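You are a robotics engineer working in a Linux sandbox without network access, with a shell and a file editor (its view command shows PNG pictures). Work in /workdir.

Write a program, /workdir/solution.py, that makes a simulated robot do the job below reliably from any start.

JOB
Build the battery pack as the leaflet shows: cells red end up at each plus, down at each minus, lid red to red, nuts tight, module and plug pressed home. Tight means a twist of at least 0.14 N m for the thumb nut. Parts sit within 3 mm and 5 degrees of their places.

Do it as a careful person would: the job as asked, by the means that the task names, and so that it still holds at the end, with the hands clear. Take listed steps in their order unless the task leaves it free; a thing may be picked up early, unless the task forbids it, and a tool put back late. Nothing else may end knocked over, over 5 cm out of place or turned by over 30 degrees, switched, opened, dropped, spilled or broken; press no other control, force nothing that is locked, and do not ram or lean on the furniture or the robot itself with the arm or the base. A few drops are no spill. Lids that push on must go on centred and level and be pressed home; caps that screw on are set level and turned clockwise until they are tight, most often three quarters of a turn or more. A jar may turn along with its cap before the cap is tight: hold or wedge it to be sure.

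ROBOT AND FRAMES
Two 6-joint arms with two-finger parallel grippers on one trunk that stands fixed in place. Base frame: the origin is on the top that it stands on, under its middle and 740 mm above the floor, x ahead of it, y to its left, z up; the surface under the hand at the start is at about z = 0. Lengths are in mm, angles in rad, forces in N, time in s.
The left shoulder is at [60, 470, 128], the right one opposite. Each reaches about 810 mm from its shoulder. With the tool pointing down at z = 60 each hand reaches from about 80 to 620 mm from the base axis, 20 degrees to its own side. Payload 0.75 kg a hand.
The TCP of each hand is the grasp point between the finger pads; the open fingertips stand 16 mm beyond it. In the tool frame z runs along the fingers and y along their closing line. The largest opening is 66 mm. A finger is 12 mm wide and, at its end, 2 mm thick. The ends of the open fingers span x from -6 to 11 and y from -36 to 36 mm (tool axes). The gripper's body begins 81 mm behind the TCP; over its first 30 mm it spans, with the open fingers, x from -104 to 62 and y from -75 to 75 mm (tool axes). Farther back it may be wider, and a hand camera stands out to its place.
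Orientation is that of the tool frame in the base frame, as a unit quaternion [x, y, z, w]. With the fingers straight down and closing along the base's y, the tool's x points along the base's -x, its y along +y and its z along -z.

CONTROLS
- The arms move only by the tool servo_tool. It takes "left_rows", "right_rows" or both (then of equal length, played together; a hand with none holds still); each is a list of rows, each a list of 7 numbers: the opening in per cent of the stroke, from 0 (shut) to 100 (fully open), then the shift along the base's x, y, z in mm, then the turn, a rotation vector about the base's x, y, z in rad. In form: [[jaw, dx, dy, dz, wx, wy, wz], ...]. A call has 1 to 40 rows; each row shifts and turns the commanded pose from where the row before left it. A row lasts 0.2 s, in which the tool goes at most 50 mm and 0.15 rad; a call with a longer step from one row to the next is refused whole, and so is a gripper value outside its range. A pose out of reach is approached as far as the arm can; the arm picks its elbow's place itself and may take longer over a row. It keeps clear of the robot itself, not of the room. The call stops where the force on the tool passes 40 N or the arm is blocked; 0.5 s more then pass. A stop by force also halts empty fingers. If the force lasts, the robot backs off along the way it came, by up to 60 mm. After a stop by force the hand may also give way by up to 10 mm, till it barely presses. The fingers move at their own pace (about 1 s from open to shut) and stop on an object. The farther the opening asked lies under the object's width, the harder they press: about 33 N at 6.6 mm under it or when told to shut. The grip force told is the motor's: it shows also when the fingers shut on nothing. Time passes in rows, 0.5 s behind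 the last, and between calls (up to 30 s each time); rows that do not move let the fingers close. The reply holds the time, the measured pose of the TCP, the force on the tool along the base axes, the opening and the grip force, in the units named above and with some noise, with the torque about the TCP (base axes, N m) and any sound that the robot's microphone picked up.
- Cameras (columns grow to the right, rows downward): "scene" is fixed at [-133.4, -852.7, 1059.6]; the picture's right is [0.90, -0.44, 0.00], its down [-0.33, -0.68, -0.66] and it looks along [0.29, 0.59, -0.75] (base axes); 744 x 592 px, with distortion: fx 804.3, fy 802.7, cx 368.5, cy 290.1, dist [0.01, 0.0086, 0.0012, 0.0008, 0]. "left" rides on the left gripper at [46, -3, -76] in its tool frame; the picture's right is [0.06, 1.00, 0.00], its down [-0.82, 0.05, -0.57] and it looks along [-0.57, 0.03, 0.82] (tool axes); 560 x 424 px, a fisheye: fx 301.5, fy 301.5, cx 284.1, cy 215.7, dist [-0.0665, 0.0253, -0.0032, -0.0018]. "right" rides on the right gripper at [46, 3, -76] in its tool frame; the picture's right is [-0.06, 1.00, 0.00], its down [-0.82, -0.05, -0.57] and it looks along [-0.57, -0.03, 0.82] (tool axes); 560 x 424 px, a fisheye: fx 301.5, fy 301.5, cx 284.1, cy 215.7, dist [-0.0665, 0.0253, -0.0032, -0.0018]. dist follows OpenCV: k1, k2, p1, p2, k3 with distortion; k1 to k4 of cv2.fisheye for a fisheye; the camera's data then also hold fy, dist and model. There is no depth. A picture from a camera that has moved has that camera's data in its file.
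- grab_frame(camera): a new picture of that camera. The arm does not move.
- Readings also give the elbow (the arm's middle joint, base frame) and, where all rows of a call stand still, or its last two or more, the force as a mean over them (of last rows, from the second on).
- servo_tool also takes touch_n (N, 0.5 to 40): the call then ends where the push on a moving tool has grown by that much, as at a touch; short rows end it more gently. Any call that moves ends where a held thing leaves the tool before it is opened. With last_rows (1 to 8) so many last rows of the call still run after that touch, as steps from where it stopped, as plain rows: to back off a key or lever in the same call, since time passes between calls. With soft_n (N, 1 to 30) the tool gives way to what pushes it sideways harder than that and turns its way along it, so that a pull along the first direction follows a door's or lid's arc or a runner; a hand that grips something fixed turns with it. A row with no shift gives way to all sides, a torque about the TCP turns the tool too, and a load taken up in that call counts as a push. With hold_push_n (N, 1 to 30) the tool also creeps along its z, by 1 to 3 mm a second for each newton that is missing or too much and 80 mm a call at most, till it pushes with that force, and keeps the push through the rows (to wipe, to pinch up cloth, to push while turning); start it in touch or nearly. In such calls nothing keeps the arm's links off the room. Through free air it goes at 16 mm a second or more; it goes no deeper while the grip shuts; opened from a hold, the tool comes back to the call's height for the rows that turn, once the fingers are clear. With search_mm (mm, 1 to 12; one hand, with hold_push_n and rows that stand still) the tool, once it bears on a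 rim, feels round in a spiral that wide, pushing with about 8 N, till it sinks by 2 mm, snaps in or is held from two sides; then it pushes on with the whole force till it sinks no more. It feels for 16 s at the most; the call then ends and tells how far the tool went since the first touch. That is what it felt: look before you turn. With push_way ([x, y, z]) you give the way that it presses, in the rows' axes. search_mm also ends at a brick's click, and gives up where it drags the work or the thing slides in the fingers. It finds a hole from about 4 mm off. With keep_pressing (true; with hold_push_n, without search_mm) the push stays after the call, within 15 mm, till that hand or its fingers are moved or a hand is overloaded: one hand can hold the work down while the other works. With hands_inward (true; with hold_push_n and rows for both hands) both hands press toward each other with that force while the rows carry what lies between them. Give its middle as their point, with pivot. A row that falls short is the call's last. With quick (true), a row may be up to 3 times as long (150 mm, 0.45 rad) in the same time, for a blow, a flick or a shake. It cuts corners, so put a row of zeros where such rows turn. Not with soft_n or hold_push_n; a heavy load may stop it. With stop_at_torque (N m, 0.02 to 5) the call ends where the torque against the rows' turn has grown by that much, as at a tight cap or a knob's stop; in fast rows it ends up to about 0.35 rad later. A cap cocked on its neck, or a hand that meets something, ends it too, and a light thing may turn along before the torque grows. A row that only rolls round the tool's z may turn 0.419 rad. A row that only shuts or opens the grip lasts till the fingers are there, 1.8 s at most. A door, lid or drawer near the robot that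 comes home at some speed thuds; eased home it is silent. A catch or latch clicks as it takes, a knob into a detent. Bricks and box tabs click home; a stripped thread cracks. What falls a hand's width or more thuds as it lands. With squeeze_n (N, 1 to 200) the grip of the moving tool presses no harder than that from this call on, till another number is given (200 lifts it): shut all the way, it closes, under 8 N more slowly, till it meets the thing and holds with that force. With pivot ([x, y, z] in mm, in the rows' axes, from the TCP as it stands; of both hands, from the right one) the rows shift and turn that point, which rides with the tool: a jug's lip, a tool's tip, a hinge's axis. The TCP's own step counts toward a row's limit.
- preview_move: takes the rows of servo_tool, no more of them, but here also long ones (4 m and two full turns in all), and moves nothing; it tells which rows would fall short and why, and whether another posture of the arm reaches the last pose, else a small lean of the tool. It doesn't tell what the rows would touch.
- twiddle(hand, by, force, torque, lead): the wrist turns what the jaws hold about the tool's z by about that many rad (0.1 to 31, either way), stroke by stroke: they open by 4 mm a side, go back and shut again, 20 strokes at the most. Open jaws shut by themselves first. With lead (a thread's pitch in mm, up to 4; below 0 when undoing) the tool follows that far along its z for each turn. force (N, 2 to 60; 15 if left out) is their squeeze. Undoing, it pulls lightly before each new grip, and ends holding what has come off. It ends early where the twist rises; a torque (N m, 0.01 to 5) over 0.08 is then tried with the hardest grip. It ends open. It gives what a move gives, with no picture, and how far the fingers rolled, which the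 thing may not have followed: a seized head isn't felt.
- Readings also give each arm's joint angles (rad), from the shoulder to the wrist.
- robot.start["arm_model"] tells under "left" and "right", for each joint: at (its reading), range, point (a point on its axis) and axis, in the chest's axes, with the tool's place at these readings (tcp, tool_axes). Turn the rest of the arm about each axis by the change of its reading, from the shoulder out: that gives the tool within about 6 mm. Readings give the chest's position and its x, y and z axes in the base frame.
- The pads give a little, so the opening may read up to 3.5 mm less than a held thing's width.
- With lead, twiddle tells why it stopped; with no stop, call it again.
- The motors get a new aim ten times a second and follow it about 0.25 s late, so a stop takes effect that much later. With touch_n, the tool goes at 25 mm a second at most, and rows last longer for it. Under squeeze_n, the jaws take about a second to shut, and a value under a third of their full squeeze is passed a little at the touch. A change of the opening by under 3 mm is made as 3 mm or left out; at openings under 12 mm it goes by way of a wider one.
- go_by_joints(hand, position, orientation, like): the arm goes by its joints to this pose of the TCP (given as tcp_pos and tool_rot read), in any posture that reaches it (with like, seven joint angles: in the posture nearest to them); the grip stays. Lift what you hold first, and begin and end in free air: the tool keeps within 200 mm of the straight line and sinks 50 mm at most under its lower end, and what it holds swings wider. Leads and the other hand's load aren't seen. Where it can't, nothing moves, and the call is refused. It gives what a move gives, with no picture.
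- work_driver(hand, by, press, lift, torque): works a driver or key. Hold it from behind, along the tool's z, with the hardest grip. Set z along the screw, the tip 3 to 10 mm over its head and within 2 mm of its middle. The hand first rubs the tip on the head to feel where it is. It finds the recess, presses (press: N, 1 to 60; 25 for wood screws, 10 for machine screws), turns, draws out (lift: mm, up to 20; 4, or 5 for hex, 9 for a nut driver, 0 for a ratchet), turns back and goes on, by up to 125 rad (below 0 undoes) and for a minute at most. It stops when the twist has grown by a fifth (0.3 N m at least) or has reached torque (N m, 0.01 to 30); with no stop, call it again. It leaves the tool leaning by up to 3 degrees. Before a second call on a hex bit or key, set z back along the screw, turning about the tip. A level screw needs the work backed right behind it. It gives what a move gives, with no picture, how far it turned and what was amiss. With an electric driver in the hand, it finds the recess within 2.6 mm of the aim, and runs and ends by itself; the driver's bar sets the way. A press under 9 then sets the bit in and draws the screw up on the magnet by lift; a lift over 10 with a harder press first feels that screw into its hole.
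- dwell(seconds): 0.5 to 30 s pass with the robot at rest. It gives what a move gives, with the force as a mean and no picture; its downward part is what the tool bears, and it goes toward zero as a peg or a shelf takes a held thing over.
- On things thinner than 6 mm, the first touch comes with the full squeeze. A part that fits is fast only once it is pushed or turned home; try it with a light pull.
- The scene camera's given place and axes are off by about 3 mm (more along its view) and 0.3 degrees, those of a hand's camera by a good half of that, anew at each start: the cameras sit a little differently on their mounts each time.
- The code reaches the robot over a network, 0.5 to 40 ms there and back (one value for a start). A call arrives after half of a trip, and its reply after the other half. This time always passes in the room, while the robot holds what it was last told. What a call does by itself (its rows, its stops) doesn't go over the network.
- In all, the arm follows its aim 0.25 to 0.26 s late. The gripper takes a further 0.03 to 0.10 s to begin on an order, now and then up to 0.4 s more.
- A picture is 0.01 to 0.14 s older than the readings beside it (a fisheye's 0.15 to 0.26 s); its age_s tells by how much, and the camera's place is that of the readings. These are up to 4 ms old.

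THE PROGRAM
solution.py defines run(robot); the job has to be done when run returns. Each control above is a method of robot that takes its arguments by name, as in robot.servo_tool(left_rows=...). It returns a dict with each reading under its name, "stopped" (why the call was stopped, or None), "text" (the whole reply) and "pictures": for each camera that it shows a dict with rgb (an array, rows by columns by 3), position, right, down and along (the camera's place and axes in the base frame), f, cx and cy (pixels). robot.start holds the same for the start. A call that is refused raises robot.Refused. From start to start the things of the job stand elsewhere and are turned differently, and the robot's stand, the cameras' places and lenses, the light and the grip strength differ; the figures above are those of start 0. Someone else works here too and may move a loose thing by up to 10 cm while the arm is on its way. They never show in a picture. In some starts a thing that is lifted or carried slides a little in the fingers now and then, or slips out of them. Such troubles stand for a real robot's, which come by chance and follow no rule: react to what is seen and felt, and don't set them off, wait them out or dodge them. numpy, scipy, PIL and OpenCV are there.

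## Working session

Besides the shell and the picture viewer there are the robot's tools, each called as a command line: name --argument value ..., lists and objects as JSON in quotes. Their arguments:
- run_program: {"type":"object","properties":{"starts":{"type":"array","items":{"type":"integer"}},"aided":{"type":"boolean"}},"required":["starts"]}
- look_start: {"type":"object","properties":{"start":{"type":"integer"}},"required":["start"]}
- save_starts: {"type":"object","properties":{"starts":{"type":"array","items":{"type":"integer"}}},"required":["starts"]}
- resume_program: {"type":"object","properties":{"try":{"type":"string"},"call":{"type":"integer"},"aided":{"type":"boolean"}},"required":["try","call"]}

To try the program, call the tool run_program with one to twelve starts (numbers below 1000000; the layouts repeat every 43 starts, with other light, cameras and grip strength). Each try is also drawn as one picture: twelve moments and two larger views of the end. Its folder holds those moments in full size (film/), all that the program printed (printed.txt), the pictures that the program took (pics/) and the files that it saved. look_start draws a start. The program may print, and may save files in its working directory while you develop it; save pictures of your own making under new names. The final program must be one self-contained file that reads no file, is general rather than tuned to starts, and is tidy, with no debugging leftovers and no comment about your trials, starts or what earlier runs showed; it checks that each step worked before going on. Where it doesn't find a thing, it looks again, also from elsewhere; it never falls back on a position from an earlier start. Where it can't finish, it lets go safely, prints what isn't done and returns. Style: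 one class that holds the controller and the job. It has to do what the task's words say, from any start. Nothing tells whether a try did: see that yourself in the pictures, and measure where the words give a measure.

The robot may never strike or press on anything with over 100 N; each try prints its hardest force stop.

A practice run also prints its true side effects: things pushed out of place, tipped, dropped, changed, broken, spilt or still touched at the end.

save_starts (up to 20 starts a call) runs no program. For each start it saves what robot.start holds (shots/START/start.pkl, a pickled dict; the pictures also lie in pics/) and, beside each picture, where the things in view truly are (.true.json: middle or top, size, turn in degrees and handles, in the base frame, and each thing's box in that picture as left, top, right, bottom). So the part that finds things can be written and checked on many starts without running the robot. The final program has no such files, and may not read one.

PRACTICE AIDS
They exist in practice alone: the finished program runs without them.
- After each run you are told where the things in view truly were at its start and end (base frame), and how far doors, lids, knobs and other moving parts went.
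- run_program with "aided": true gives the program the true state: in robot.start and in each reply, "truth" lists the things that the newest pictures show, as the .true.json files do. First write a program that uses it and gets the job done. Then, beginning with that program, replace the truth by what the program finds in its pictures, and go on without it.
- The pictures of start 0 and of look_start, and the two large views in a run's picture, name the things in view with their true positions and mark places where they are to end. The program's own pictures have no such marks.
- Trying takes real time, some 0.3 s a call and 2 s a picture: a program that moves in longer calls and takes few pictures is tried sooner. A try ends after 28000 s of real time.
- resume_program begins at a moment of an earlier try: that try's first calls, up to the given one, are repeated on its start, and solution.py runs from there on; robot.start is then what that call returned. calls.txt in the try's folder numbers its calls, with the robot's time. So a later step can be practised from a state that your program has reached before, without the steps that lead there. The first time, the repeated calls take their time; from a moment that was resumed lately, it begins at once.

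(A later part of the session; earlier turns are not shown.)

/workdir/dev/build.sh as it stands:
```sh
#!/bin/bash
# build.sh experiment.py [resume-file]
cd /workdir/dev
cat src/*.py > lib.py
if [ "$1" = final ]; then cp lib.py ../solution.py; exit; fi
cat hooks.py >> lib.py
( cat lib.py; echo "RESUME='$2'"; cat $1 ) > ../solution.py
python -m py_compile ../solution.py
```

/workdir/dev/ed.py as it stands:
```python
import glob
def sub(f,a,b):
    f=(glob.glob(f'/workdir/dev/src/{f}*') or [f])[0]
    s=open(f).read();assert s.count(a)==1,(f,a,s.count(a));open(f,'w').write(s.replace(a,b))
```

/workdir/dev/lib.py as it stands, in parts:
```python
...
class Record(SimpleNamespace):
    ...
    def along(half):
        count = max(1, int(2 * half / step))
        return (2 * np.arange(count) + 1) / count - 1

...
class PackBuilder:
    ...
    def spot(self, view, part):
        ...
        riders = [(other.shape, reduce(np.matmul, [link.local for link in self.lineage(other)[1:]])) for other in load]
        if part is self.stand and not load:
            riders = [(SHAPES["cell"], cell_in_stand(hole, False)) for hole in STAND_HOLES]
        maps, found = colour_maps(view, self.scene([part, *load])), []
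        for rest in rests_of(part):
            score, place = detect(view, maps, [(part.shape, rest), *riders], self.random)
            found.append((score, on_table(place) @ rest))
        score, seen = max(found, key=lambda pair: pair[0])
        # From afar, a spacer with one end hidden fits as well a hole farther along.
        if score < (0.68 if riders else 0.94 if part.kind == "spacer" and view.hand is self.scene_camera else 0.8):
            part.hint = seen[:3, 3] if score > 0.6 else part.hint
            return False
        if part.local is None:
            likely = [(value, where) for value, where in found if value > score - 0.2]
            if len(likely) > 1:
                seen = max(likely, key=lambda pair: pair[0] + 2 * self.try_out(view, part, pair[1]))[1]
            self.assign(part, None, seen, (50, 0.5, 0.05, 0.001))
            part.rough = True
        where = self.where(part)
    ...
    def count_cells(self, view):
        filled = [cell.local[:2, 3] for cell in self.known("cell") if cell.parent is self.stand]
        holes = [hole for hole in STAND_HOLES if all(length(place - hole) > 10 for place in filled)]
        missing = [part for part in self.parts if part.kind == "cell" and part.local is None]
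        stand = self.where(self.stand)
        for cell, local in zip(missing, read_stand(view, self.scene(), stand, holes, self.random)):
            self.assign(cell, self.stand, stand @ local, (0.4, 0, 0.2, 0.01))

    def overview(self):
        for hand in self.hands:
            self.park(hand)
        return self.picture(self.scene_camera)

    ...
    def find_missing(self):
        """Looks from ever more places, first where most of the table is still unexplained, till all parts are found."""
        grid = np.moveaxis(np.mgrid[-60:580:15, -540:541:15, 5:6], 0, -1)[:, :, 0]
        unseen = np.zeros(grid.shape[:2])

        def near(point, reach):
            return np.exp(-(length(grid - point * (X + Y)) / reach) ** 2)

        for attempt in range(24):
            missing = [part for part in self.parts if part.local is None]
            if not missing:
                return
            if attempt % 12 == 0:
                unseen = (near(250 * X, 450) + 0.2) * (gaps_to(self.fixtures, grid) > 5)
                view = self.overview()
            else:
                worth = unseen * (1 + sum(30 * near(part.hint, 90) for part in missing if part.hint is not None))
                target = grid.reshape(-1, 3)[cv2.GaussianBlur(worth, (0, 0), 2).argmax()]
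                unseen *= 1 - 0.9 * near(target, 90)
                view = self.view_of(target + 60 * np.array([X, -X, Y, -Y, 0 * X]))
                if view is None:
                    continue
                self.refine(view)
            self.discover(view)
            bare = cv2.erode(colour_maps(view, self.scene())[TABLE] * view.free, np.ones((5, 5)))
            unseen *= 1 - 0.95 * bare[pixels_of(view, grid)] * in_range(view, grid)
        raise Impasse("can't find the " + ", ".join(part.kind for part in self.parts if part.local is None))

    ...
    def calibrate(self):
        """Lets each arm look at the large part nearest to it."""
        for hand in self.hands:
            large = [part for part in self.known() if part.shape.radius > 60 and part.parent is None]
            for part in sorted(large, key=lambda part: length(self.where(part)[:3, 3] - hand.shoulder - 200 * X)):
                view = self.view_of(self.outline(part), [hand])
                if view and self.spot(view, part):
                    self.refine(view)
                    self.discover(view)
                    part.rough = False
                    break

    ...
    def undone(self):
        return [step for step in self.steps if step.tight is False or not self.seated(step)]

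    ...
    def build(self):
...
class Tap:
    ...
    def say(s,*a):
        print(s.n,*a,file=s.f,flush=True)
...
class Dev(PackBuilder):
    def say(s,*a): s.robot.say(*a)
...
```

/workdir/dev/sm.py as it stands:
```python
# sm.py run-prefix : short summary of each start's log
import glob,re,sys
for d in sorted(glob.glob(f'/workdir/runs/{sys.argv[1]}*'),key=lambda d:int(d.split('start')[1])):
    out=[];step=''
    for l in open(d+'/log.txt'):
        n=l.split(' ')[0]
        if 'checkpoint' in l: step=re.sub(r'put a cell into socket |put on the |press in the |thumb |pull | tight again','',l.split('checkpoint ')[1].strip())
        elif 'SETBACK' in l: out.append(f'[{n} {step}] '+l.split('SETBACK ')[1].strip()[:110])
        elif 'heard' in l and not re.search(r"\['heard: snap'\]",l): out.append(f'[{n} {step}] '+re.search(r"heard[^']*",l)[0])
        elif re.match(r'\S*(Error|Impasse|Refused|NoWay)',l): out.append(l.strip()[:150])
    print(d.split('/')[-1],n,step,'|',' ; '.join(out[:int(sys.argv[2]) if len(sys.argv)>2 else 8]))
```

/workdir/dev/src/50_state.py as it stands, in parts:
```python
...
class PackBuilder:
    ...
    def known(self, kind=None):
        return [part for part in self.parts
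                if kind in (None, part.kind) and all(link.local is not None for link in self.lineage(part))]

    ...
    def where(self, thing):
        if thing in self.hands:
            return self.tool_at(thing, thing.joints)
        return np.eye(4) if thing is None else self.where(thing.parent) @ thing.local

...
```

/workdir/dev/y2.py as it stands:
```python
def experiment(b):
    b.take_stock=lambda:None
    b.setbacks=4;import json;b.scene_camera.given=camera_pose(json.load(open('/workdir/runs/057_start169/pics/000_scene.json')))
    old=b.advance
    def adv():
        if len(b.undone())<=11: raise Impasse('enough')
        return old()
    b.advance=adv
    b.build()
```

```bash
cd /workdir/runs; cut -c1-170 061_start169/log.txt | head -90
```

```text
94 == checkpoint put a cell into socket 1
96 ! go_by_joints [] None
97 ! go_by_joints [] None
99   spot s cr0 True 0.92 [123.   4.   0.] None
99   spot s st1 True 0.86 [330. 304.   0.] None
99   count_cells [('ce2', -1), ('ce3', 1), ('ce4', 1), ('ce5', -1), ('ce6', -1)]
99   count_cells [('ce2', -1), ('ce3', 1), ('ce4', 1), ('ce5', -1), ('ce6', -1)]
99    fit s 1.2mm 0.12deg cr0:0.73 st1:0.91 ce2:0.96 ce3:0.96 ce4:1.00 ce5:0.96 ce6:0.82 ce7:0.21 0.2s
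99   seen ce7 0.21 0.27 404 NOT None
99   spot s ce7 False 0.54
99   spot s sp8 False 0.84
99   spot s li9 True 0.82 [230. -83.   0.] None
99   spot s nu10 True 0.83 [ 143. -161.    0.] None
99   spot s nu11 False 0.69
99   spot s mo12 False 0.45
99   spot s pl13 False 0.77
99    fit s 1.9mm 0.12deg cr0:0.74 st1:0.91 ce2:0.96 ce3:1.00 ce4:1.00 ce5:0.96 ce6:0.82 li9:0.61 nu10:0.48 0.3s
102   spot l st1 True 0.97 [326. 295.   0.] None
102    fit l 4.9mm 2.59deg cr0:0.48 st1:0.98 ce2:0.69 ce3:0.54 ce4:0.36 ce5:0.82 ce6:0.94 0.3s
102   count_cells [('ce2', -1), ('ce3', 1), ('ce4', 1), ('ce5', -1), ('ce6', -1)]
102    fit l 1.3mm 0.11deg cr0:0.50 st1:0.98 ce2:0.71 ce3:0.50 ce4:0.35 ce5:0.84 ce6:0.96 0.1s
102   seen ce7 0.00 0.00 0 hidden None
102   spot l ce7 False 0.22
102   spot l sp8 False 0.24
102   spot l nu11 False 0.22
102   spot l mo12 True 0.97 [381. 417.   0.] None
102   spot l pl13 False 0.22
102    fit l 1.3mm 0.12deg cr0:0.50 st1:0.98 ce2:0.69 ce3:0.50 ce4:0.36 ce5:0.84 ce6:0.96 mo12:0.62 0.1s
105   spot r li9 True 1.00 [235. -86.   0.] None
105    fit r 10.7mm 2.41deg cr0:0.44 st1:0.37 ce3:0.16 li9:0.55 0.2s
105   count_cells [('ce2', -1), ('ce3', 1), ('ce4', 1), ('ce5', -1), ('ce6', -1)]
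105    fit r 0.9mm 0.84deg cr0:0.82 st1:0.65 ce3:0.75 li9:0.67 nu10:0.07 0.1s
105   seen ce7 0.00 0.00 0 hidden None
105   spot r ce7 False 0.45
105   spot r sp8 True 0.89 [ 138. -232.    0.] None
105   spot r nu11 True 0.96 [415. -99.   0.] None
105    fit r 1.8mm 1.05deg cr0:0.69 st1:0.96 ce3:0.92 sp8:0.99 li9:0.68 nu10:0.25 nu11:0.98 pl13:0.97 0.3s
105   try_out pl13 tilt 90 0.97 []
105    fit r 4.3mm 0.94deg cr0:0.71 st1:0.96 ce3:0.83 sp8:0.99 li9:0.67 nu10:0.25 nu11:0.98 pl13:0.34 0.2s
105   try_out pl13 tilt 0 0.34 []
105   spot r pl13 True 0.91 [ 497. -128.    6.] None
105    fit r 1.1mm 1.07deg cr0:0.72 st1:0.96 ce3:0.83 sp8:0.99 li9:0.68 nu10:0.20 nu11:0.98 pl13:0.97 0.3s
107   count_cells [('ce2', -1), ('ce3', 1), ('ce4', 1), ('ce5', -1), ('ce6', -1)]
107    fit s 1.1mm 0.04deg cr0:0.72 st1:0.91 ce2:1.00 ce3:0.96 ce4:1.00 ce5:0.88 ce6:0.82 ce7:0.21 sp8:0.97 li9:0.59 nu10:0.70 mo12:0.33 pl13:1.00 0.2s
107   seen ce7 0.21 0.27 404 NOT None
107   spot s ce7 False 0.52
107    fit s 1.0mm 0.04deg cr0:0.71 st1:0.91 ce2:1.00 ce3:0.96 ce4:1.00 ce5:0.88 ce6:0.82 sp8:0.97 li9:0.59 nu10:0.70 mo12:0.33 pl13:1.00 0.2s
109    fit l 2.0mm 0.64deg st1:0.98 ce2:0.75 ce3:0.71 ce4:0.76 ce5:0.95 ce6:1.00 li9:0.69 mo12:0.50 0.2s
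109   count_cells [('ce2', -1), ('ce3', 1), ('ce4', 1), ('ce5', -1), ('ce6', -1)]
109    fit l 0.5mm 0.20deg st1:0.96 ce2:0.77 ce3:0.73 ce4:0.75 ce5:0.96 ce6:1.00 li9:0.69 mo12:0.53 0.2s
109   seen ce7 0.00 0.00 0 hidden None
109   spot l ce7 False 0.39
109    fit l 0.5mm 0.20deg st1:0.96 ce2:0.77 ce3:0.73 ce4:0.75 ce5:0.96 ce6:1.00 li9:0.69 mo12:0.53 0.2s
112    fit r 2.3mm 0.52deg cr0:0.75 st1:0.97 ce2:0.85 ce3:0.93 ce4:1.00 ce5:1.00 li9:0.76 nu11:1.00 mo12:0.46 pl13:0.96 0.2s
112   count_cells [('ce2', -1), ('ce3', 1), ('ce4', 1), ('ce5', -1), ('ce6', -1)]
112    fit r 0.3mm 0.07deg cr0:0.75 st1:0.95 ce2:0.85 ce3:0.93 ce4:1.00 ce5:1.00 li9:0.75 nu11:1.00 mo12:0.50 pl13:0.96 0.1s
112   seen ce7 0.00 0.00 0 hidden None
112   spot r ce7 False 0.28
112    fit r 0.3mm 0.07deg cr0:0.75 st1:0.95 ce2:0.85 ce3:0.93 ce4:1.00 ce5:1.00 li9:0.75 nu11:1.00 mo12:0.50 pl13:0.96 0.1s
114    fit r 0.7mm 0.46deg cr0:0.81 st1:0.95 ce3:0.95 ce4:1.00 ce5:0.89 ce6:0.78 sp8:0.93 li9:0.72 nu10:0.17 nu11:1.00 pl13:0.96 0.3s
114   count_cells [('ce2', -1), ('ce3', 1), ('ce4', 1), ('ce5', -1), ('ce6', -1)]
114    fit r 0.1mm 0.03deg cr0:0.80 st1:0.94 ce3:0.95 ce4:1.00 ce5:0.94 ce6:0.74 ce7:0.16 sp8:0.93 li9:0.73 nu11:1.00 pl13:0.96 0.2s
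114   seen ce7 0.16 0.35 757 NOT None
114   spot r ce7 False 0.57
114    fit r 0.1mm 0.04deg cr0:0.81 st1:0.94 ce3:0.95 ce4:1.00 ce5:0.94 ce6:0.74 sp8:0.92 li9:0.73 nu11:1.00 pl13:0.96 0.2s
116    fit r 0.0mm 0.00deg  0.0s
116   count_cells [('ce2', -1), ('ce3', 1), ('ce4', 1), ('ce5', -1), ('ce6', -1)]
116    fit r 0.0mm 0.00deg  0.0s
116   seen ce7 0.00 0.00 0 hidden None
116   spot r ce7 False 0.22
116    fit r 0.0mm 0.00deg  0.0s
118    fit r 0.5mm 0.16deg cr0:0.83 sp8:0.79 li9:0.68 nu11:0.97 pl13:0.83 0.4s
118   count_cells [('ce2', -1), ('ce3', 1), ('ce4', 1), ('ce5', -1), ('ce6', -1)]
118    fit r 0.2mm 0.03deg cr0:0.83 sp8:0.80 li9:0.68 nu11:1.00 pl13:0.82 0.1s
118   seen ce7 0.00 0.00 0 hidden None
118   spot r ce7 False 0.50
118    fit r 0.2mm 0.03deg cr0:0.83 sp8:0.80 li9:0.68 nu11:1.00 pl13:0.82 0.2s
120    fit r 1.2mm 0.37deg cr0:0.87 li9:0.66 0.2s
120   count_cells [('ce2', -1), ('ce3', 1), ('ce4', 1), ('ce5', -1), ('ce6', -1)]
120    fit r 0.3mm 0.06deg cr0:0.88 ce7:0.10 li9:0.67 0.1s
120   seen ce7 0.10 0.41 1422 NOT None
120   spot r ce7 False 0.47
120    fit r 0.3mm 0.07deg cr0:0.88 li9:0.67 0.1s
123    fit l 1.1mm 0.31deg cr0:0.43 st1:0.95 ce2:0.89 ce3:0.80 ce4:0.84 ce5:0.79 ce6:0.32 li9:0.92 mo12:0.73 0.5s
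123   count_cells [('ce2', -1), ('ce3', 1), ('ce4', 1), ('ce5', -1), ('ce6', -1)]
123    fit l 0.2mm 0.05deg cr0:0.44 st1:0.96 ce2:0.89 ce3:0.80 ce4:0.84 ce5:0.78 ce6:0.35 li9:0.97 mo12:0.72 0.4s
123   seen ce7 0.00 0.00 0 hidden None
123   spot l ce7 False 0.22
123    fit l 0.2mm 0.05deg cr0:0.44 st1:0.96 ce2:0.89 ce3:0.80 ce4:0.84 ce5:0.78 ce6:0.35 li9:0.97 mo12:0.72 0.2s
126    fit r 0.0mm 0.00deg  0.1s
```

```bash
cd /workdir/dev; python - <<'E'
from ed import sub
sub('65','''        # From afar, a spacer with one end hidden fits as well a hole farther along.
        if score < (0.68 if riders else 0.94 if part.kind == "spacer" and view.hand is self.scene_camera else 0.8):
''','''        if score < (0.68 if riders else 0.8):
''')
sub('65','''        """Lets each arm look at the large part nearest to it."""
        for hand in self.hands:
            large = [part for part in self.known() if part.shape.radius > 60 and part.parent is None]
''','''        """Lets each arm look at the large part nearest to it; not at the spacer, which looks alike from hole to hole."""
        for hand in self.hands:
            large = [part for part in self.known() if part in (self.cradle, self.stand, self.lid) and not part.parent]
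''')
sub('65','''        missing = [part for part in self.parts if part.kind == "cell" and part.local is None]
        stand = self.where(self.stand)
''','''        missing = [part for part in self.parts if part.kind == "cell" and part.local is None]
        stand = self.where(self.stand)
        missing.sort(key=lambda cell: cell.dropped)
''')
sub('65','''                view = self.overview()
            else:
''','''                view = self.overview()
                for part in missing:
                    part.dropped |= attempt > 0
            else:
''')
E
awk 'length>120' src/*.py; ./build.sh y2.py /workdir/runs/057_start169/ck_94.pkl
```

```text
        """Lets each arm look at the large part nearest to it; not at the spacer, which looks alike from hole to hole."""
```

resume_program --try "057_start169" --call 94

```text
start 169: the program ran to its end; ended at 430 s after 111 calls; force stops 0; side effects: none; picture: runs/062_start169/film.png
truly, at the start (base frame, mm): cell cradle middle [124.0, -5.0, 45.0], turned 95.0 degrees; teal cell middle [351.0, 301.0, 38.0], turned -70.0 degrees; teal cell middle [300.0, 323.0, 38.0], turned -20.0 degrees; teal cell middle [327.0, 251.0, 38.0], turned 30.0 degrees; teal cell middle [313.0, 287.0, 38.0], turned 80.0 degrees; teal cell middle [338.0, 336.0, 38.0], turned 130.0 degrees; teal cell middle [364.0, 265.0, 38.0], turned -180.0 degrees; yellow cell spacer middle [137.0, -244.0, 6.0], turned -103.0 degrees; contact lid middle [230.0, -94.0, 10.0], turned -87.0 degrees; thumb nut middle [367.0, 25.0, 8.0], turned 60.0 degrees; thumb nut middle [414.0, -105.0, 8.0], turned 136.0 degrees; blue protection module middle [374.0, 406.0, 9.0], turned -71.0 degrees; orange link plug middle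 [503.0, -118.0, 6.0], turned 152.0 degrees; cell stand middle [332.0, 294.0, 10.0], turned -70.0 degrees; battery pack leaflet middle [561.0, 156.0, 133.0], turned -90.0 degrees
truly, at the end (base frame, mm): cell cradle middle [124.0, -5.0, 45.0], turned 95.0 degrees; teal cell middle [121.0, 28.0, 43.0], turned 140.0 degrees; teal cell middle [300.0, 323.0, 38.0], turned -20.0 degrees; teal cell middle [125.0, -15.0, 43.0], turned 60.0 degrees; teal cell middle [313.0, 287.0, 38.0], turned 80.0 degrees; teal cell middle [129.0, -60.0, 43.0], turned -20.0 degrees; teal cell middle [364.0, 265.0, 38.0], turned -180.0 degrees; yellow cell spacer middle [137.0, -244.0, 6.0], turned -103.0 degrees; contact lid middle [230.0, -94.0, 10.0], turned -87.0 degrees; thumb nut middle [367.0, 25.0, 8.0], turned 60.0 degrees; thumb nut middle [414.0, -105.0, 8.0], turned 136.0 degrees; blue protection module middle [374.0, 406.0, 9.0], turned -71.0 degrees; orange link plug middle [503.0, -118.0, 6.0], turned 152.0 degrees; cell stand middle [332.0, 294.0, 10.0], turned -70.0 degrees; battery pack leaflet middle [561.0, 156.0, 133.0], turned -90.0 degrees
Can't go on: Impasse('enough')
Not done: put a cell into socket 2
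Not done: put a cell into socket 4
Not done: put a cell into socket 6
Not done: put on the spacer
Not done: put on the lid
Not done: set on thumb nut 1
Not done: tighten thumb nut 1
Not done: set on thumb nut 2
Not done: tighten thumb nut 2
Not done: press in the module
Not done: press in the plug
0 setbacks; real 118 s
```

```bash
cd /workdir/dev; python - <<'E'
from ed import sub
sub('65','''"""Lets each arm look at the large part nearest to it; not at the spacer, which looks alike from hole to hole."""''','''"""Lets each arm look at the nearest large part; not at the spacer, which looks alike from hole to hole."""''')
E
cat > y3.py <<E
def experiment(b):
    r=np.random.default_rng(int(b.robot.start['pictures']['scene']['rgb'].sum()))
    at={int(r.integers(8,14)),int(r.integers(1,8))};old=b.advance
    def adv():
        if len(b.undone()) in at: at.discard(len(b.undone()));b.setbacks=4;b.say('FORCED afresh',b.undone()[0].name)
        return old()
    b.advance=adv
    b.build()
E
./build.sh y3.py
```

```text
(no output)
```

run_program --starts '[169,164,180,181,182,183,184,185,186,187,188,189]'

```text
start 169: the program ran to its end; ended at 1441 s after 719 calls; force stops 0; side effects: none; picture: runs/063_start169/film.png
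truly, at the start (base frame, mm): cell cradle middle [124.0, -5.0, 45.0], turned 95.0 degrees; teal cell middle [351.0, 301.0, 38.0], turned -70.0 degrees; teal cell middle [300.0, 323.0, 38.0], turned -20.0 degrees; teal cell middle [327.0, 251.0, 38.0], turned 30.0 degrees; teal cell middle [313.0, 287.0, 38.0], turned 80.0 degrees; teal cell middle [338.0, 336.0, 38.0], turned 130.0 degrees; teal cell middle [364.0, 265.0, 38.0], turned -180.0 degrees; yellow cell spacer middle [137.0, -244.0, 6.0], turned -103.0 degrees; contact lid middle [230.0, -94.0, 10.0], turned -87.0 degrees; thumb nut middle [367.0, 25.0, 8.0], turned 60.0 degrees; thumb nut middle [414.0, -105.0, 8.0], turned 136.0 degrees; blue protection module middle [374.0, 406.0, 9.0], turned -71.0 degrees; orange link plug middle [503.0, -118.0, 6.0], turned 152.0 degrees; cell stand middle [332.0, 294.0, 10.0], turned -70.0 degrees; battery pack leaflet middle [561.0, 156.0, 133.0], turned -90.0 degrees
truly, at the end (base frame, mm): cell cradle middle [123.0, -6.0, 45.0], turned 95.0 degrees; teal cell middle [120.0, 28.0, 42.0], turned 140.0 degrees; teal cell middle [119.0, 50.0, 42.0], turned -81.0 degrees; teal cell middle [124.0, -16.0, 42.0], turned 60.0 degrees; teal cell middle [122.0, 6.0, 42.0], turned 64.0 degrees; teal cell middle [128.0, -60.0, 42.0], turned -21.0 degrees; teal cell middle [126.0, -39.0, 42.0], turned 120.0 degrees; yellow cell spacer middle [123.0, -5.0, 69.0], turned -86.0 degrees; contact lid middle [124.0, -6.0, 84.0], turned 95.0 degrees; thumb nut middle [117.0, 73.0, 93.0], turned -8.0 degrees; thumb nut middle [129.0, -84.0, 93.0], turned 107.0 degrees; blue protection module middle [125.0, -27.0, 95.0], turned 95.0 degrees; orange link plug middle [121.0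, 30.0, 102.0], turned -84.0 degrees; cell stand middle [332.0, 294.0, 10.0], turned -70.0 degrees; battery pack leaflet middle [561.0, 156.0, 133.0], turned -90.0 degrees
2 setbacks; real 1063 s

start 164: the program ran to its end; ended at 1499 s after 787 calls; force stops 0; side effects: none; picture: runs/063_start164/film.png
truly, at the start (base frame, mm): cell cradle middle [230.0, 5.0, 45.0], turned -14.0 degrees; teal cell middle [350.0, 176.0, 38.0], turned -120.0 degrees; teal cell middle [335.0, 228.0, 38.0], turned -70.0 degrees; teal cell middle [297.0, 163.0, 38.0], turned -20.0 degrees; teal cell middle [316.0, 196.0, 38.0], turned 30.0 degrees; teal cell middle [159.0, 294.0, 9.0], turned -136.0 degrees; teal cell middle [331.0, 143.0, 38.0], turned 130.0 degrees; yellow cell spacer middle [207.0, -227.0, 6.0], turned 107.0 degrees; contact lid middle [289.0, -245.0, 10.0], turned -90.0 degrees; thumb nut middle [339.0, -158.0, 8.0], turned -36.0 degrees; thumb nut middle [206.0, -93.0, 8.0], turned -92.0 degrees; blue protection module middle [253.0, 384.0, 9.0], turned 11.0 degrees; orange link plug middle [339.0, -108.0, 6.0], turned -165.0 degrees; cell stand middle [333.0, 186.0, 10.0], turned -120.0 degrees; battery pack leaflet middle [530.0, 46.0, 133.0], turned -93.0 degrees
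truly, at the end (base frame, mm): cell cradle middle [231.0, 12.0, 45.0], turned -16.0 degrees; yellow cell spacer middle [231.0, 11.0, 69.0], turned -16.0 degrees; contact lid middle [231.0, 11.0, 84.0], turned -16.0 degrees; thumb nut middle [155.0, 33.0, 93.0], turned -94.0 degrees; thumb nut middle [307.0, -10.0, 93.0], turned -81.0 degrees; blue protection module middle [210.0, 17.0, 95.0], turned -16.0 degrees; orange link plug middle [266.0, 1.0, 102.0], turned 164.0 degrees; cell stand middle [333.0, 186.0, 10.0], turned -120.0 degrees
1 setbacks; real 1088 s

start 180: the program ran to its end; ended at 1585 s after 773 calls; force stops 0; side effects: none; picture: runs/063_start180/film.png
truly, at the start (base frame, mm): 
truly, at the end (base frame, mm): cell cradle middle [271.0, -3.0, 45.0], turned -110.0 degrees; teal cell middle [290.0, 49.0, 42.0], turned 115.0 degrees; teal cell middle [253.0, -54.0, 42.0], turned -104.0 degrees; teal cell middle [260.0, -34.0, 42.0], turned 148.0 degrees; teal cell middle [267.0, -13.0, 42.0], turned 38.0 degrees; teal cell middle [275.0, 8.0, 42.0], turned -143.0 degrees; teal cell middle [282.0, 28.0, 42.0], turned 96.0 degrees; yellow cell spacer middle [271.0, -2.0, 69.0], turned -110.0 degrees; contact lid middle [271.0, -2.0, 84.0], turned -109.0 degrees; thumb nut middle [245.0, -77.0, 93.0], turned -100.0 degrees; thumb nut middle [298.0, 72.0, 93.0], turned 147.0 degrees; blue protection module middle [278.0, 19.0, 95.0], turned -109.0 degrees; orange link plug middle [259.0, -36.0, 102.0], turned 71.0 degrees; cell stand middle [315.0, 188.0, 10.0], turned -89.0 degrees
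0 setbacks; real 1160 s

start 181: the program ran to its end; ended at 1524 s after 749 calls; force stops 0; side effects: none; picture: runs/063_start181/film.png
truly, at the start (base frame, mm): 
truly, at the end (base frame, mm): cell cradle middle [165.0, 23.0, 45.0], turned -93.0 degrees; teal cell middle [168.0, 78.0, 42.0], turned 131.0 degrees; teal cell middle [162.0, -32.0, 42.0], turned -78.0 degrees; teal cell middle [163.0, -10.0, 42.0], turned -7.0 degrees; teal cell middle [164.0, 12.0, 42.0], turned 52.0 degrees; teal cell middle [166.0, 34.0, 42.0], turned -51.0 degrees; teal cell middle [167.0, 56.0, 42.0], turned 123.0 degrees; yellow cell spacer middle [165.0, 23.0, 69.0], turned 87.0 degrees; contact lid middle [165.0, 23.0, 84.0], turned -93.0 degrees; thumb nut middle [169.0, 102.0, 93.0], turned -124.0 degrees; thumb nut middle [161.0, -56.0, 93.0], turned 161.0 degrees; blue protection module middle [167.0, 45.0, 95.0], turned -92.0 degrees; orange link plug middle [164.0, -13.0, 102.0], turned -93.0 degrees; cell stand middle [264.0, 203.0, 10.0], turned -88.0 degrees
1 setbacks; real 1176 s

start 182: the program ran to its end; ended at 1644 s after 839 calls; force stops 0; side effects: none; picture: runs/063_start182/film.png
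truly, at the start (base frame, mm): cell cradle middle [442.0, 349.0, 45.0], turned -53.0 degrees; teal cell middle [163.0, 184.0, 38.0], turned -91.0 degrees; teal cell middle [124.0, 223.0, 38.0], turned -41.0 degrees; teal cell middle [122.0, 147.0, 38.0], turned 9.0 degrees; teal cell middle [123.0, 185.0, 38.0], turned 59.0 degrees; teal cell middle [164.0, 222.0, 38.0], turned 109.0 degrees; teal cell middle [162.0, 146.0, 38.0], turned 159.0 degrees; yellow cell spacer middle [232.0, -4.0, 6.0], turned -128.0 degrees; contact lid middle [220.0, -249.0, 10.0], turned -113.0 degrees; thumb nut middle [324.0, -118.0, 8.0], turned 17.0 degrees; thumb nut middle [326.0, -221.0, 8.0], turned 154.0 degrees; blue protection module middle [305.0, 366.0, 9.0], turned 19.0 degrees; orange link plug middle [364.0, -309.0, 6.0], turned 126.0 degrees; battery pack leaflet middle [528.0, -28.0, 133.0], turned -95.0 degrees; cell stand middle [143.0, 185.0, 10.0], turned -91.0 degrees
truly, at the end (base frame, mm): cell cradle middle [435.0, 334.0, 45.0], turned -43.0 degrees; teal cell middle [459.0, 311.0, 42.0], turned -163.0 degrees; teal cell middle [476.0, 296.0, 42.0], turned -9.0 degrees; teal cell middle [395.0, 371.0, 42.0], turned 102.0 degrees; teal cell middle [443.0, 326.0, 42.0], turned 107.0 degrees; teal cell middle [427.0, 341.0, 42.0], turned 37.0 degrees; teal cell middle [411.0, 357.0, 42.0], turned -168.0 degrees; yellow cell spacer middle [435.0, 334.0, 69.0], turned -43.0 degrees; contact lid middle [435.0, 333.0, 84.0], turned -43.0 degrees; thumb nut middle [377.0, 388.0, 93.0], turned 65.0 degrees; thumb nut middle [493.0, 280.0, 93.0], turned 167.0 degrees; blue protection module middle [419.0, 348.0, 95.0], turned -43.0 degrees; orange link plug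 middle [462.0, 309.0, 102.0], turned 136.0 degrees; cell stand middle [143.0, 184.0, 10.0], turned -91.0 degrees
0 setbacks; real 1192 s

start 183: the program ran to its end; ended at 1682 s after 899 calls; force stops 0; side effects: none; picture: runs/063_start183/film.png
truly, at the start (base frame, mm): cell cradle middle [167.0, -29.0, 45.0], turned -176.0 degrees; teal cell middle [129.0, 120.0, 38.0], turned -60.0 degrees; teal cell middle [76.0, 133.0, 38.0], turned -10.0 degrees; teal cell middle [114.0, 67.0, 38.0], turned 40.0 degrees; teal cell middle [95.0, 100.0, 38.0], turned 90.0 degrees; teal cell middle [228.0, 221.0, 9.0], turned -13.0 degrees; teal cell middle [148.0, 88.0, 38.0], turned -170.0 degrees; yellow cell spacer middle [-10.0, -160.0, 6.0], turned -57.0 degrees; contact lid middle [223.0, -232.0, 10.0], turned -84.0 degrees; thumb nut middle [321.0, -162.0, 8.0], turned -64.0 degrees; thumb nut middle [312.0, -261.0, 8.0], turned -144.0 degrees; blue protection module middle [126.0, 335.0, 9.0], turned 3.0 degrees; orange link plug middle [391.0, -307.0, 6.0], turned 60.0 degrees; battery pack leaflet middle [437.0, 81.0, 133.0], turned -90.0 degrees; cell stand middle [112.0, 110.0, 10.0], turned -60.0 degrees
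truly, at the end (base frame, mm): cell cradle middle [167.0, -27.0, 45.0], turned -176.0 degrees; teal cell middle [178.0, -26.0, 42.0], turned 33.0 degrees; teal cell middle [112.0, -31.0, 42.0], turned 84.0 degrees; teal cell middle [222.0, -23.0, 42.0], turned 148.0 degrees; teal cell middle [156.0, -27.0, 42.0], turned 153.0 degrees; teal cell middle [134.0, -29.0, 42.0], turned 0.0 degrees; teal cell middle [200.0, -25.0, 42.0], turned -121.0 degrees; yellow cell spacer middle [167.0, -26.0, 69.0], turned -176.0 degrees; contact lid middle [166.0, -27.0, 84.0], turned -176.0 degrees; thumb nut middle [88.0, -33.0, 93.0], turned 132.0 degrees; thumb nut middle [246.0, -22.0, 93.0], turned -169.0 degrees; blue protection module middle [188.0, -25.0, 95.0], turned -176.0 degrees; orange link plug middle [130.0, -29.0, 102.0], turned -177.0 degrees; battery pack leaflet middle [437.0, 81.0, 133.0], turned -90.0 degrees
0 setbacks; real 1164 s

start 184: the program ran to its end; ended at 1385 s after 664 calls; force stops 0; side effects: none; picture: runs/063_start184/film.png
truly, at the start (base frame, mm): 
truly, at the end (base frame, mm): cell cradle middle [178.0, 45.0, 45.0], turned -177.0 degrees; teal cell middle [233.0, 47.0, 42.0], turned -133.0 degrees; teal cell middle [123.0, 42.0, 42.0], turned 157.0 degrees; teal cell middle [189.0, 45.0, 42.0], turned -132.0 degrees; teal cell middle [167.0, 44.0, 42.0], turned 152.0 degrees; teal cell middle [145.0, 43.0, 42.0], turned 73.0 degrees; teal cell middle [211.0, 46.0, 42.0], turned 177.0 degrees; yellow cell spacer middle [178.0, 44.0, 69.0], turned -177.0 degrees; contact lid middle [178.0, 46.0, 84.0], turned -177.0 degrees; thumb nut middle [99.0, 41.0, 93.0], turned -56.0 degrees; thumb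 nut middle [257.0, 48.0, 93.0], turned 165.0 degrees; blue protection module middle [200.0, 47.0, 95.0], turned -177.0 degrees; orange link plug middle [142.0, 44.0, 102.0], turned -177.0 degrees; cell stand middle [326.0, 195.0, 10.0], turned -119.0 degrees
0 setbacks; real 1011 s

start 185: the program ran to its end; ended at 1328 s after 650 calls; force stops 0; side effects: none; picture: runs/063_start185/film.png
truly, at the start (base frame, mm): 
truly, at the end (base frame, mm): cell cradle middle [197.0, 49.0, 45.0], turned -96.0 degrees; teal cell middle [198.0, 60.0, 42.0], turned 145.0 degrees; teal cell middle [191.0, -6.0, 42.0], turned -106.0 degrees; teal cell middle [193.0, 16.0, 42.0], turned 49.0 degrees; teal cell middle [196.0, 37.0, 42.0], turned 54.0 degrees; teal cell middle [203.0, 103.0, 42.0], turned -31.0 degrees; teal cell middle [201.0, 81.0, 42.0], turned 110.0 degrees; yellow cell spacer middle [197.0, 49.0, 69.0], turned 84.0 degrees; contact lid middle [197.0, 49.0, 84.0], turned -96.0 degrees; thumb nut middle [189.0, -30.0, 93.0], turned -175.0 degrees; thumb nut middle [206.0, 127.0, 93.0], turned 140.0 degrees; blue protection module middle [199.0, 71.0, 95.0], turned -96.0 degrees; orange link plug middle [194.0, 12.0, 102.0], turned -97.0 degrees; cell stand middle [214.0, 241.0, 10.0], turned -114.0 degrees
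0 setbacks; real 968 s

start 186: the program ran to its end; ended at 1361 s after 660 calls; force stops 0; side effects: none; picture: runs/063_start186/film.png
truly, at the start (base frame, mm): cell cradle middle [213.0, 6.0, 45.0], turned -95.0 degrees; teal cell middle [199.0, 216.0, 38.0], turned -56.0 degrees; teal cell middle [144.0, 225.0, 38.0], turned -6.0 degrees; teal cell middle [187.0, 162.0, 38.0], turned 44.0 degrees; teal cell middle [166.0, 194.0, 38.0], turned 94.0 degrees; teal cell middle [358.0, 306.0, 9.0], turned 0.0 degrees; teal cell middle [220.0, 184.0, 38.0], turned -166.0 degrees; yellow cell spacer middle [116.0, -52.0, 6.0], turned -79.0 degrees; contact lid middle [176.0, -225.0, 10.0], turned 168.0 degrees; thumb nut middle [347.0, -74.0, 8.0], turned 1.0 degrees; thumb nut middle [319.0, -200.0, 8.0], turned -43.0 degrees; blue protection module middle [131.0, 320.0, 9.0], turned -141.0 degrees; orange link plug middle [396.0, -280.0, 6.0], turned 128.0 degrees; battery pack leaflet middle [548.0, 55.0, 133.0], turned -94.0 degrees; cell stand middle [182.0, 205.0, 10.0], turned -56.0 degrees
truly, at the end (base frame, mm): cell cradle middle [213.0, 7.0, 45.0], turned -94.0 degrees; teal cell middle [209.0, -48.0, 42.0], turned 71.0 degrees; teal cell middle [211.0, -26.0, 42.0], turned 10.0 degrees; yellow cell spacer middle [213.0, 7.0, 69.0], turned -94.0 degrees; contact lid middle [213.0, 7.0, 84.0], turned -94.0 degrees; thumb nut middle [208.0, -72.0, 93.0], turned -29.0 degrees; thumb nut middle [219.0, 86.0, 93.0], turned -86.0 degrees; blue protection module middle [214.0, 30.0, 96.0], turned -94.0 degrees; orange link plug middle [211.0, -28.0, 102.0], turned 85.0 degrees; cell stand middle [182.0, 205.0, 10.0],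 turned -56.0 degrees
0 setbacks; real 1008 s

start 187: the program ran to its end; ended at 1434 s after 654 calls; force stops 0; side effects: none; picture: runs/063_start187/film.png
truly, at the start (base frame, mm): cell cradle middle [152.0, 105.0, 45.0], turned 84.0 degrees; teal cell middle [318.0, 250.0, 38.0], turned -81.0 degrees; teal cell middle [273.0, 281.0, 38.0], turned -31.0 degrees; teal cell middle [284.0, 206.0, 38.0], turned 19.0 degrees; teal cell middle [279.0, 244.0, 38.0], turned 69.0 degrees; teal cell middle [258.0, 438.0, 9.0], turned 167.0 degrees; teal cell middle [324.0, 212.0, 38.0], turned 169.0 degrees; yellow cell spacer middle [306.0, -202.0, 6.0], turned -107.0 degrees; contact lid middle [222.0, -146.0, 10.0], turned -98.0 degrees; thumb nut middle [319.0, 112.0, 8.0], turned 4.0 degrees; thumb nut middle [236.0, 39.0, 8.0], turned 105.0 degrees; blue protection module middle [188.0, 389.0, 9.0], turned -89.0 degrees; orange link plug middle [295.0, -67.0, 6.0], turned -143.0 degrees; battery pack leaflet middle [488.0, 124.0, 133.0], turned -96.0 degrees; cell stand middle [298.0, 247.0, 10.0], turned -81.0 degrees
truly, at the end (base frame, mm): cell cradle middle [152.0, 106.0, 45.0], turned 83.0 degrees; teal cell middle [150.0, 95.0, 42.0], turned 128.0 degrees; teal cell middle [159.0, 161.0, 42.0], turned -91.0 degrees; teal cell middle [145.0, 51.0, 42.0], turned 48.0 degrees; teal cell middle [153.0, 117.0, 42.0], turned 50.0 degrees; teal cell middle [156.0, 139.0, 42.0], turned 150.0 degrees; teal cell middle [148.0, 73.0, 42.0], turned 108.0 degrees; yellow cell spacer middle [152.0, 106.0, 69.0], turned -97.0 degrees; contact lid middle [152.0, 106.0, 84.0], turned 83.0 degrees; thumb nut middle [161.0, 184.0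, 93.0], turned -143.0 degrees; thumb nut middle [143.0, 27.0, 93.0], turned -15.0 degrees; blue protection module middle [150.0, 84.0, 95.0], turned 84.0 degrees; orange link plug middle [157.0, 141.0, 102.0], turned -97.0 degrees; cell stand middle [298.0, 247.0, 10.0], turned -81.0 degrees; battery pack leaflet middle [488.0, 124.0, 133.0], turned -96.0 degrees
1 setbacks; real 1061 s

start 188: the program ran to its end; ended at 1564 s after 746 calls; force stops 0; side effects: none; picture: runs/063_start188/film.png
truly, at the start (base frame, mm): cell cradle middle [239.0, 152.0, 45.0], turned -3.0 degrees; teal cell middle [351.0, 291.0, 38.0], turned -130.0 degrees; teal cell middle [345.0, 346.0, 38.0], turned -80.0 degrees; teal cell middle [177.0, 286.0, 9.0], turned 164.0 degrees; teal cell middle [320.0, 317.0, 38.0], turned 20.0 degrees; teal cell middle [375.0, 321.0, 38.0], turned 70.0 degrees; teal cell middle [327.0, 262.0, 38.0], turned 120.0 degrees; yellow cell spacer middle [185.0, -157.0, 6.0], turned -99.0 degrees; contact lid middle [270.0, 1.0, 10.0], turned -91.0 degrees; thumb nut middle [417.0, 133.0, 8.0], turned 79.0 degrees; thumb nut middle [385.0, -148.0, 8.0], turned -58.0 degrees; blue protection module middle [389.0, 439.0, 9.0], turned 117.0 degrees; orange link plug middle [331.0, -160.0, 6.0], turned -91.0 degrees; cell stand middle [336.0, 304.0, 10.0], turned -130.0 degrees; battery pack leaflet middle [549.0, 142.0, 133.0], turned -91.0 degrees
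truly, at the end (base frame, mm): cell cradle middle [239.0, 155.0, 45.0], turned -4.0 degrees; teal cell middle [228.0, 156.0, 42.0], turned -154.0 degrees; teal cell middle [251.0, 154.0, 42.0], turned -134.0 degrees; teal cell middle [272.0, 153.0, 42.0], turned -86.0 degrees; teal cell middle [295.0, 152.0, 42.0], turned 56.0 degrees; teal cell middle [185.0, 158.0, 42.0], turned 61.0 degrees; teal cell middle [207.0, 157.0, 42.0], turned 171.0 degrees; yellow cell spacer middle [240.0, 155.0, 69.0], turned 176.0 degrees; contact lid middle [240.0, 155.0, 84.0], turned -3.0 degrees; thumb nut middle [160.0, 160.0, 93.0], turned 127.0 degrees; thumb nut middle [318.0, 150.0, 93.0], turned -34.0 degrees; blue protection module middle [218.0, 156.0, 95.0], turned -3.0 degrees; orange link plug middle [276.0, 153.0, 102.0], turned 177.0 degrees; cell stand middle [335.0, 305.0, 10.0], turned -129.0 degrees; battery pack leaflet middle [549.0, 142.0, 133.0], turned -91.0 degrees
1 setbacks; real 1098 s

start 189: the program ran to its end; ended at 1481 s after 745 calls; force stops 0; side effects: none; picture: runs/063_start189/film.png
truly, at the start (base frame, mm): cell cradle middle [294.0, 89.0, 45.0], turned -90.0 degrees; teal cell middle [163.0, 245.0, 38.0], turned -89.0 degrees; teal cell middle [122.0, 282.0, 38.0], turned -39.0 degrees; teal cell middle [123.0, 206.0, 38.0], turned 11.0 degrees; teal cell middle [123.0, 244.0, 38.0], turned 61.0 degrees; teal cell middle [313.0, 348.0, 9.0], turned 99.0 degrees; teal cell middle [163.0, 207.0, 38.0], turned 161.0 degrees; yellow cell spacer middle [160.0, 43.0, 6.0], turned 130.0 degrees; contact lid middle [168.0, -142.0, 10.0], turned -101.0 degrees; thumb nut middle [309.0, -64.0, 8.0], turned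 -6.0 degrees; thumb nut middle [236.0, -98.0, 8.0], turned -136.0 degrees; blue protection module middle [231.0, 375.0, 9.0], turned -76.0 degrees; orange link plug middle [472.0, -105.0, 6.0], turned 154.0 degrees; battery pack leaflet middle [494.0, 174.0, 133.0], turned -89.0 degrees; cell stand middle [143.0, 244.0, 10.0], turned -89.0 degrees
truly, at the end (base frame, mm): cell cradle middle [290.0, 90.0, 45.0], turned -92.0 degrees; teal cell middle [290.0, 101.0, 42.0], turned 148.0 degrees; teal cell middle [288.0, 35.0, 42.0], turned -57.0 degrees; teal cell middle [291.0, 145.0, 42.0], turned 55.0 degrees; teal cell middle [290.0, 79.0, 42.0], turned 58.0 degrees; teal cell middle [289.0, 57.0, 42.0], turned 179.0 degrees; teal cell middle [291.0, 123.0, 42.0], turned 144.0 degrees; yellow cell spacer middle [290.0, 89.0, 69.0], turned 88.0 degrees; contact lid middle [289.0, 89.0, 84.0], turned -92.0 degrees; thumb nut middle [288.0, 11.0, 93.0], turned -60.0 degrees; thumb nut middle [292.0, 169.0, 93.0], turned 172.0 degrees; blue protection module middle [290.0, 111.0, 95.0], turned -92.0 degrees; orange link plug middle [288.0, 53.0, 102.0], turned 90.0 degrees; cell stand middle [143.0, 244.0, 10.0], turned -90.0 degrees; battery pack leaflet middle [494.0, 174.0, 133.0], turned -89.0 degrees
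0 setbacks; real 1096 s
```

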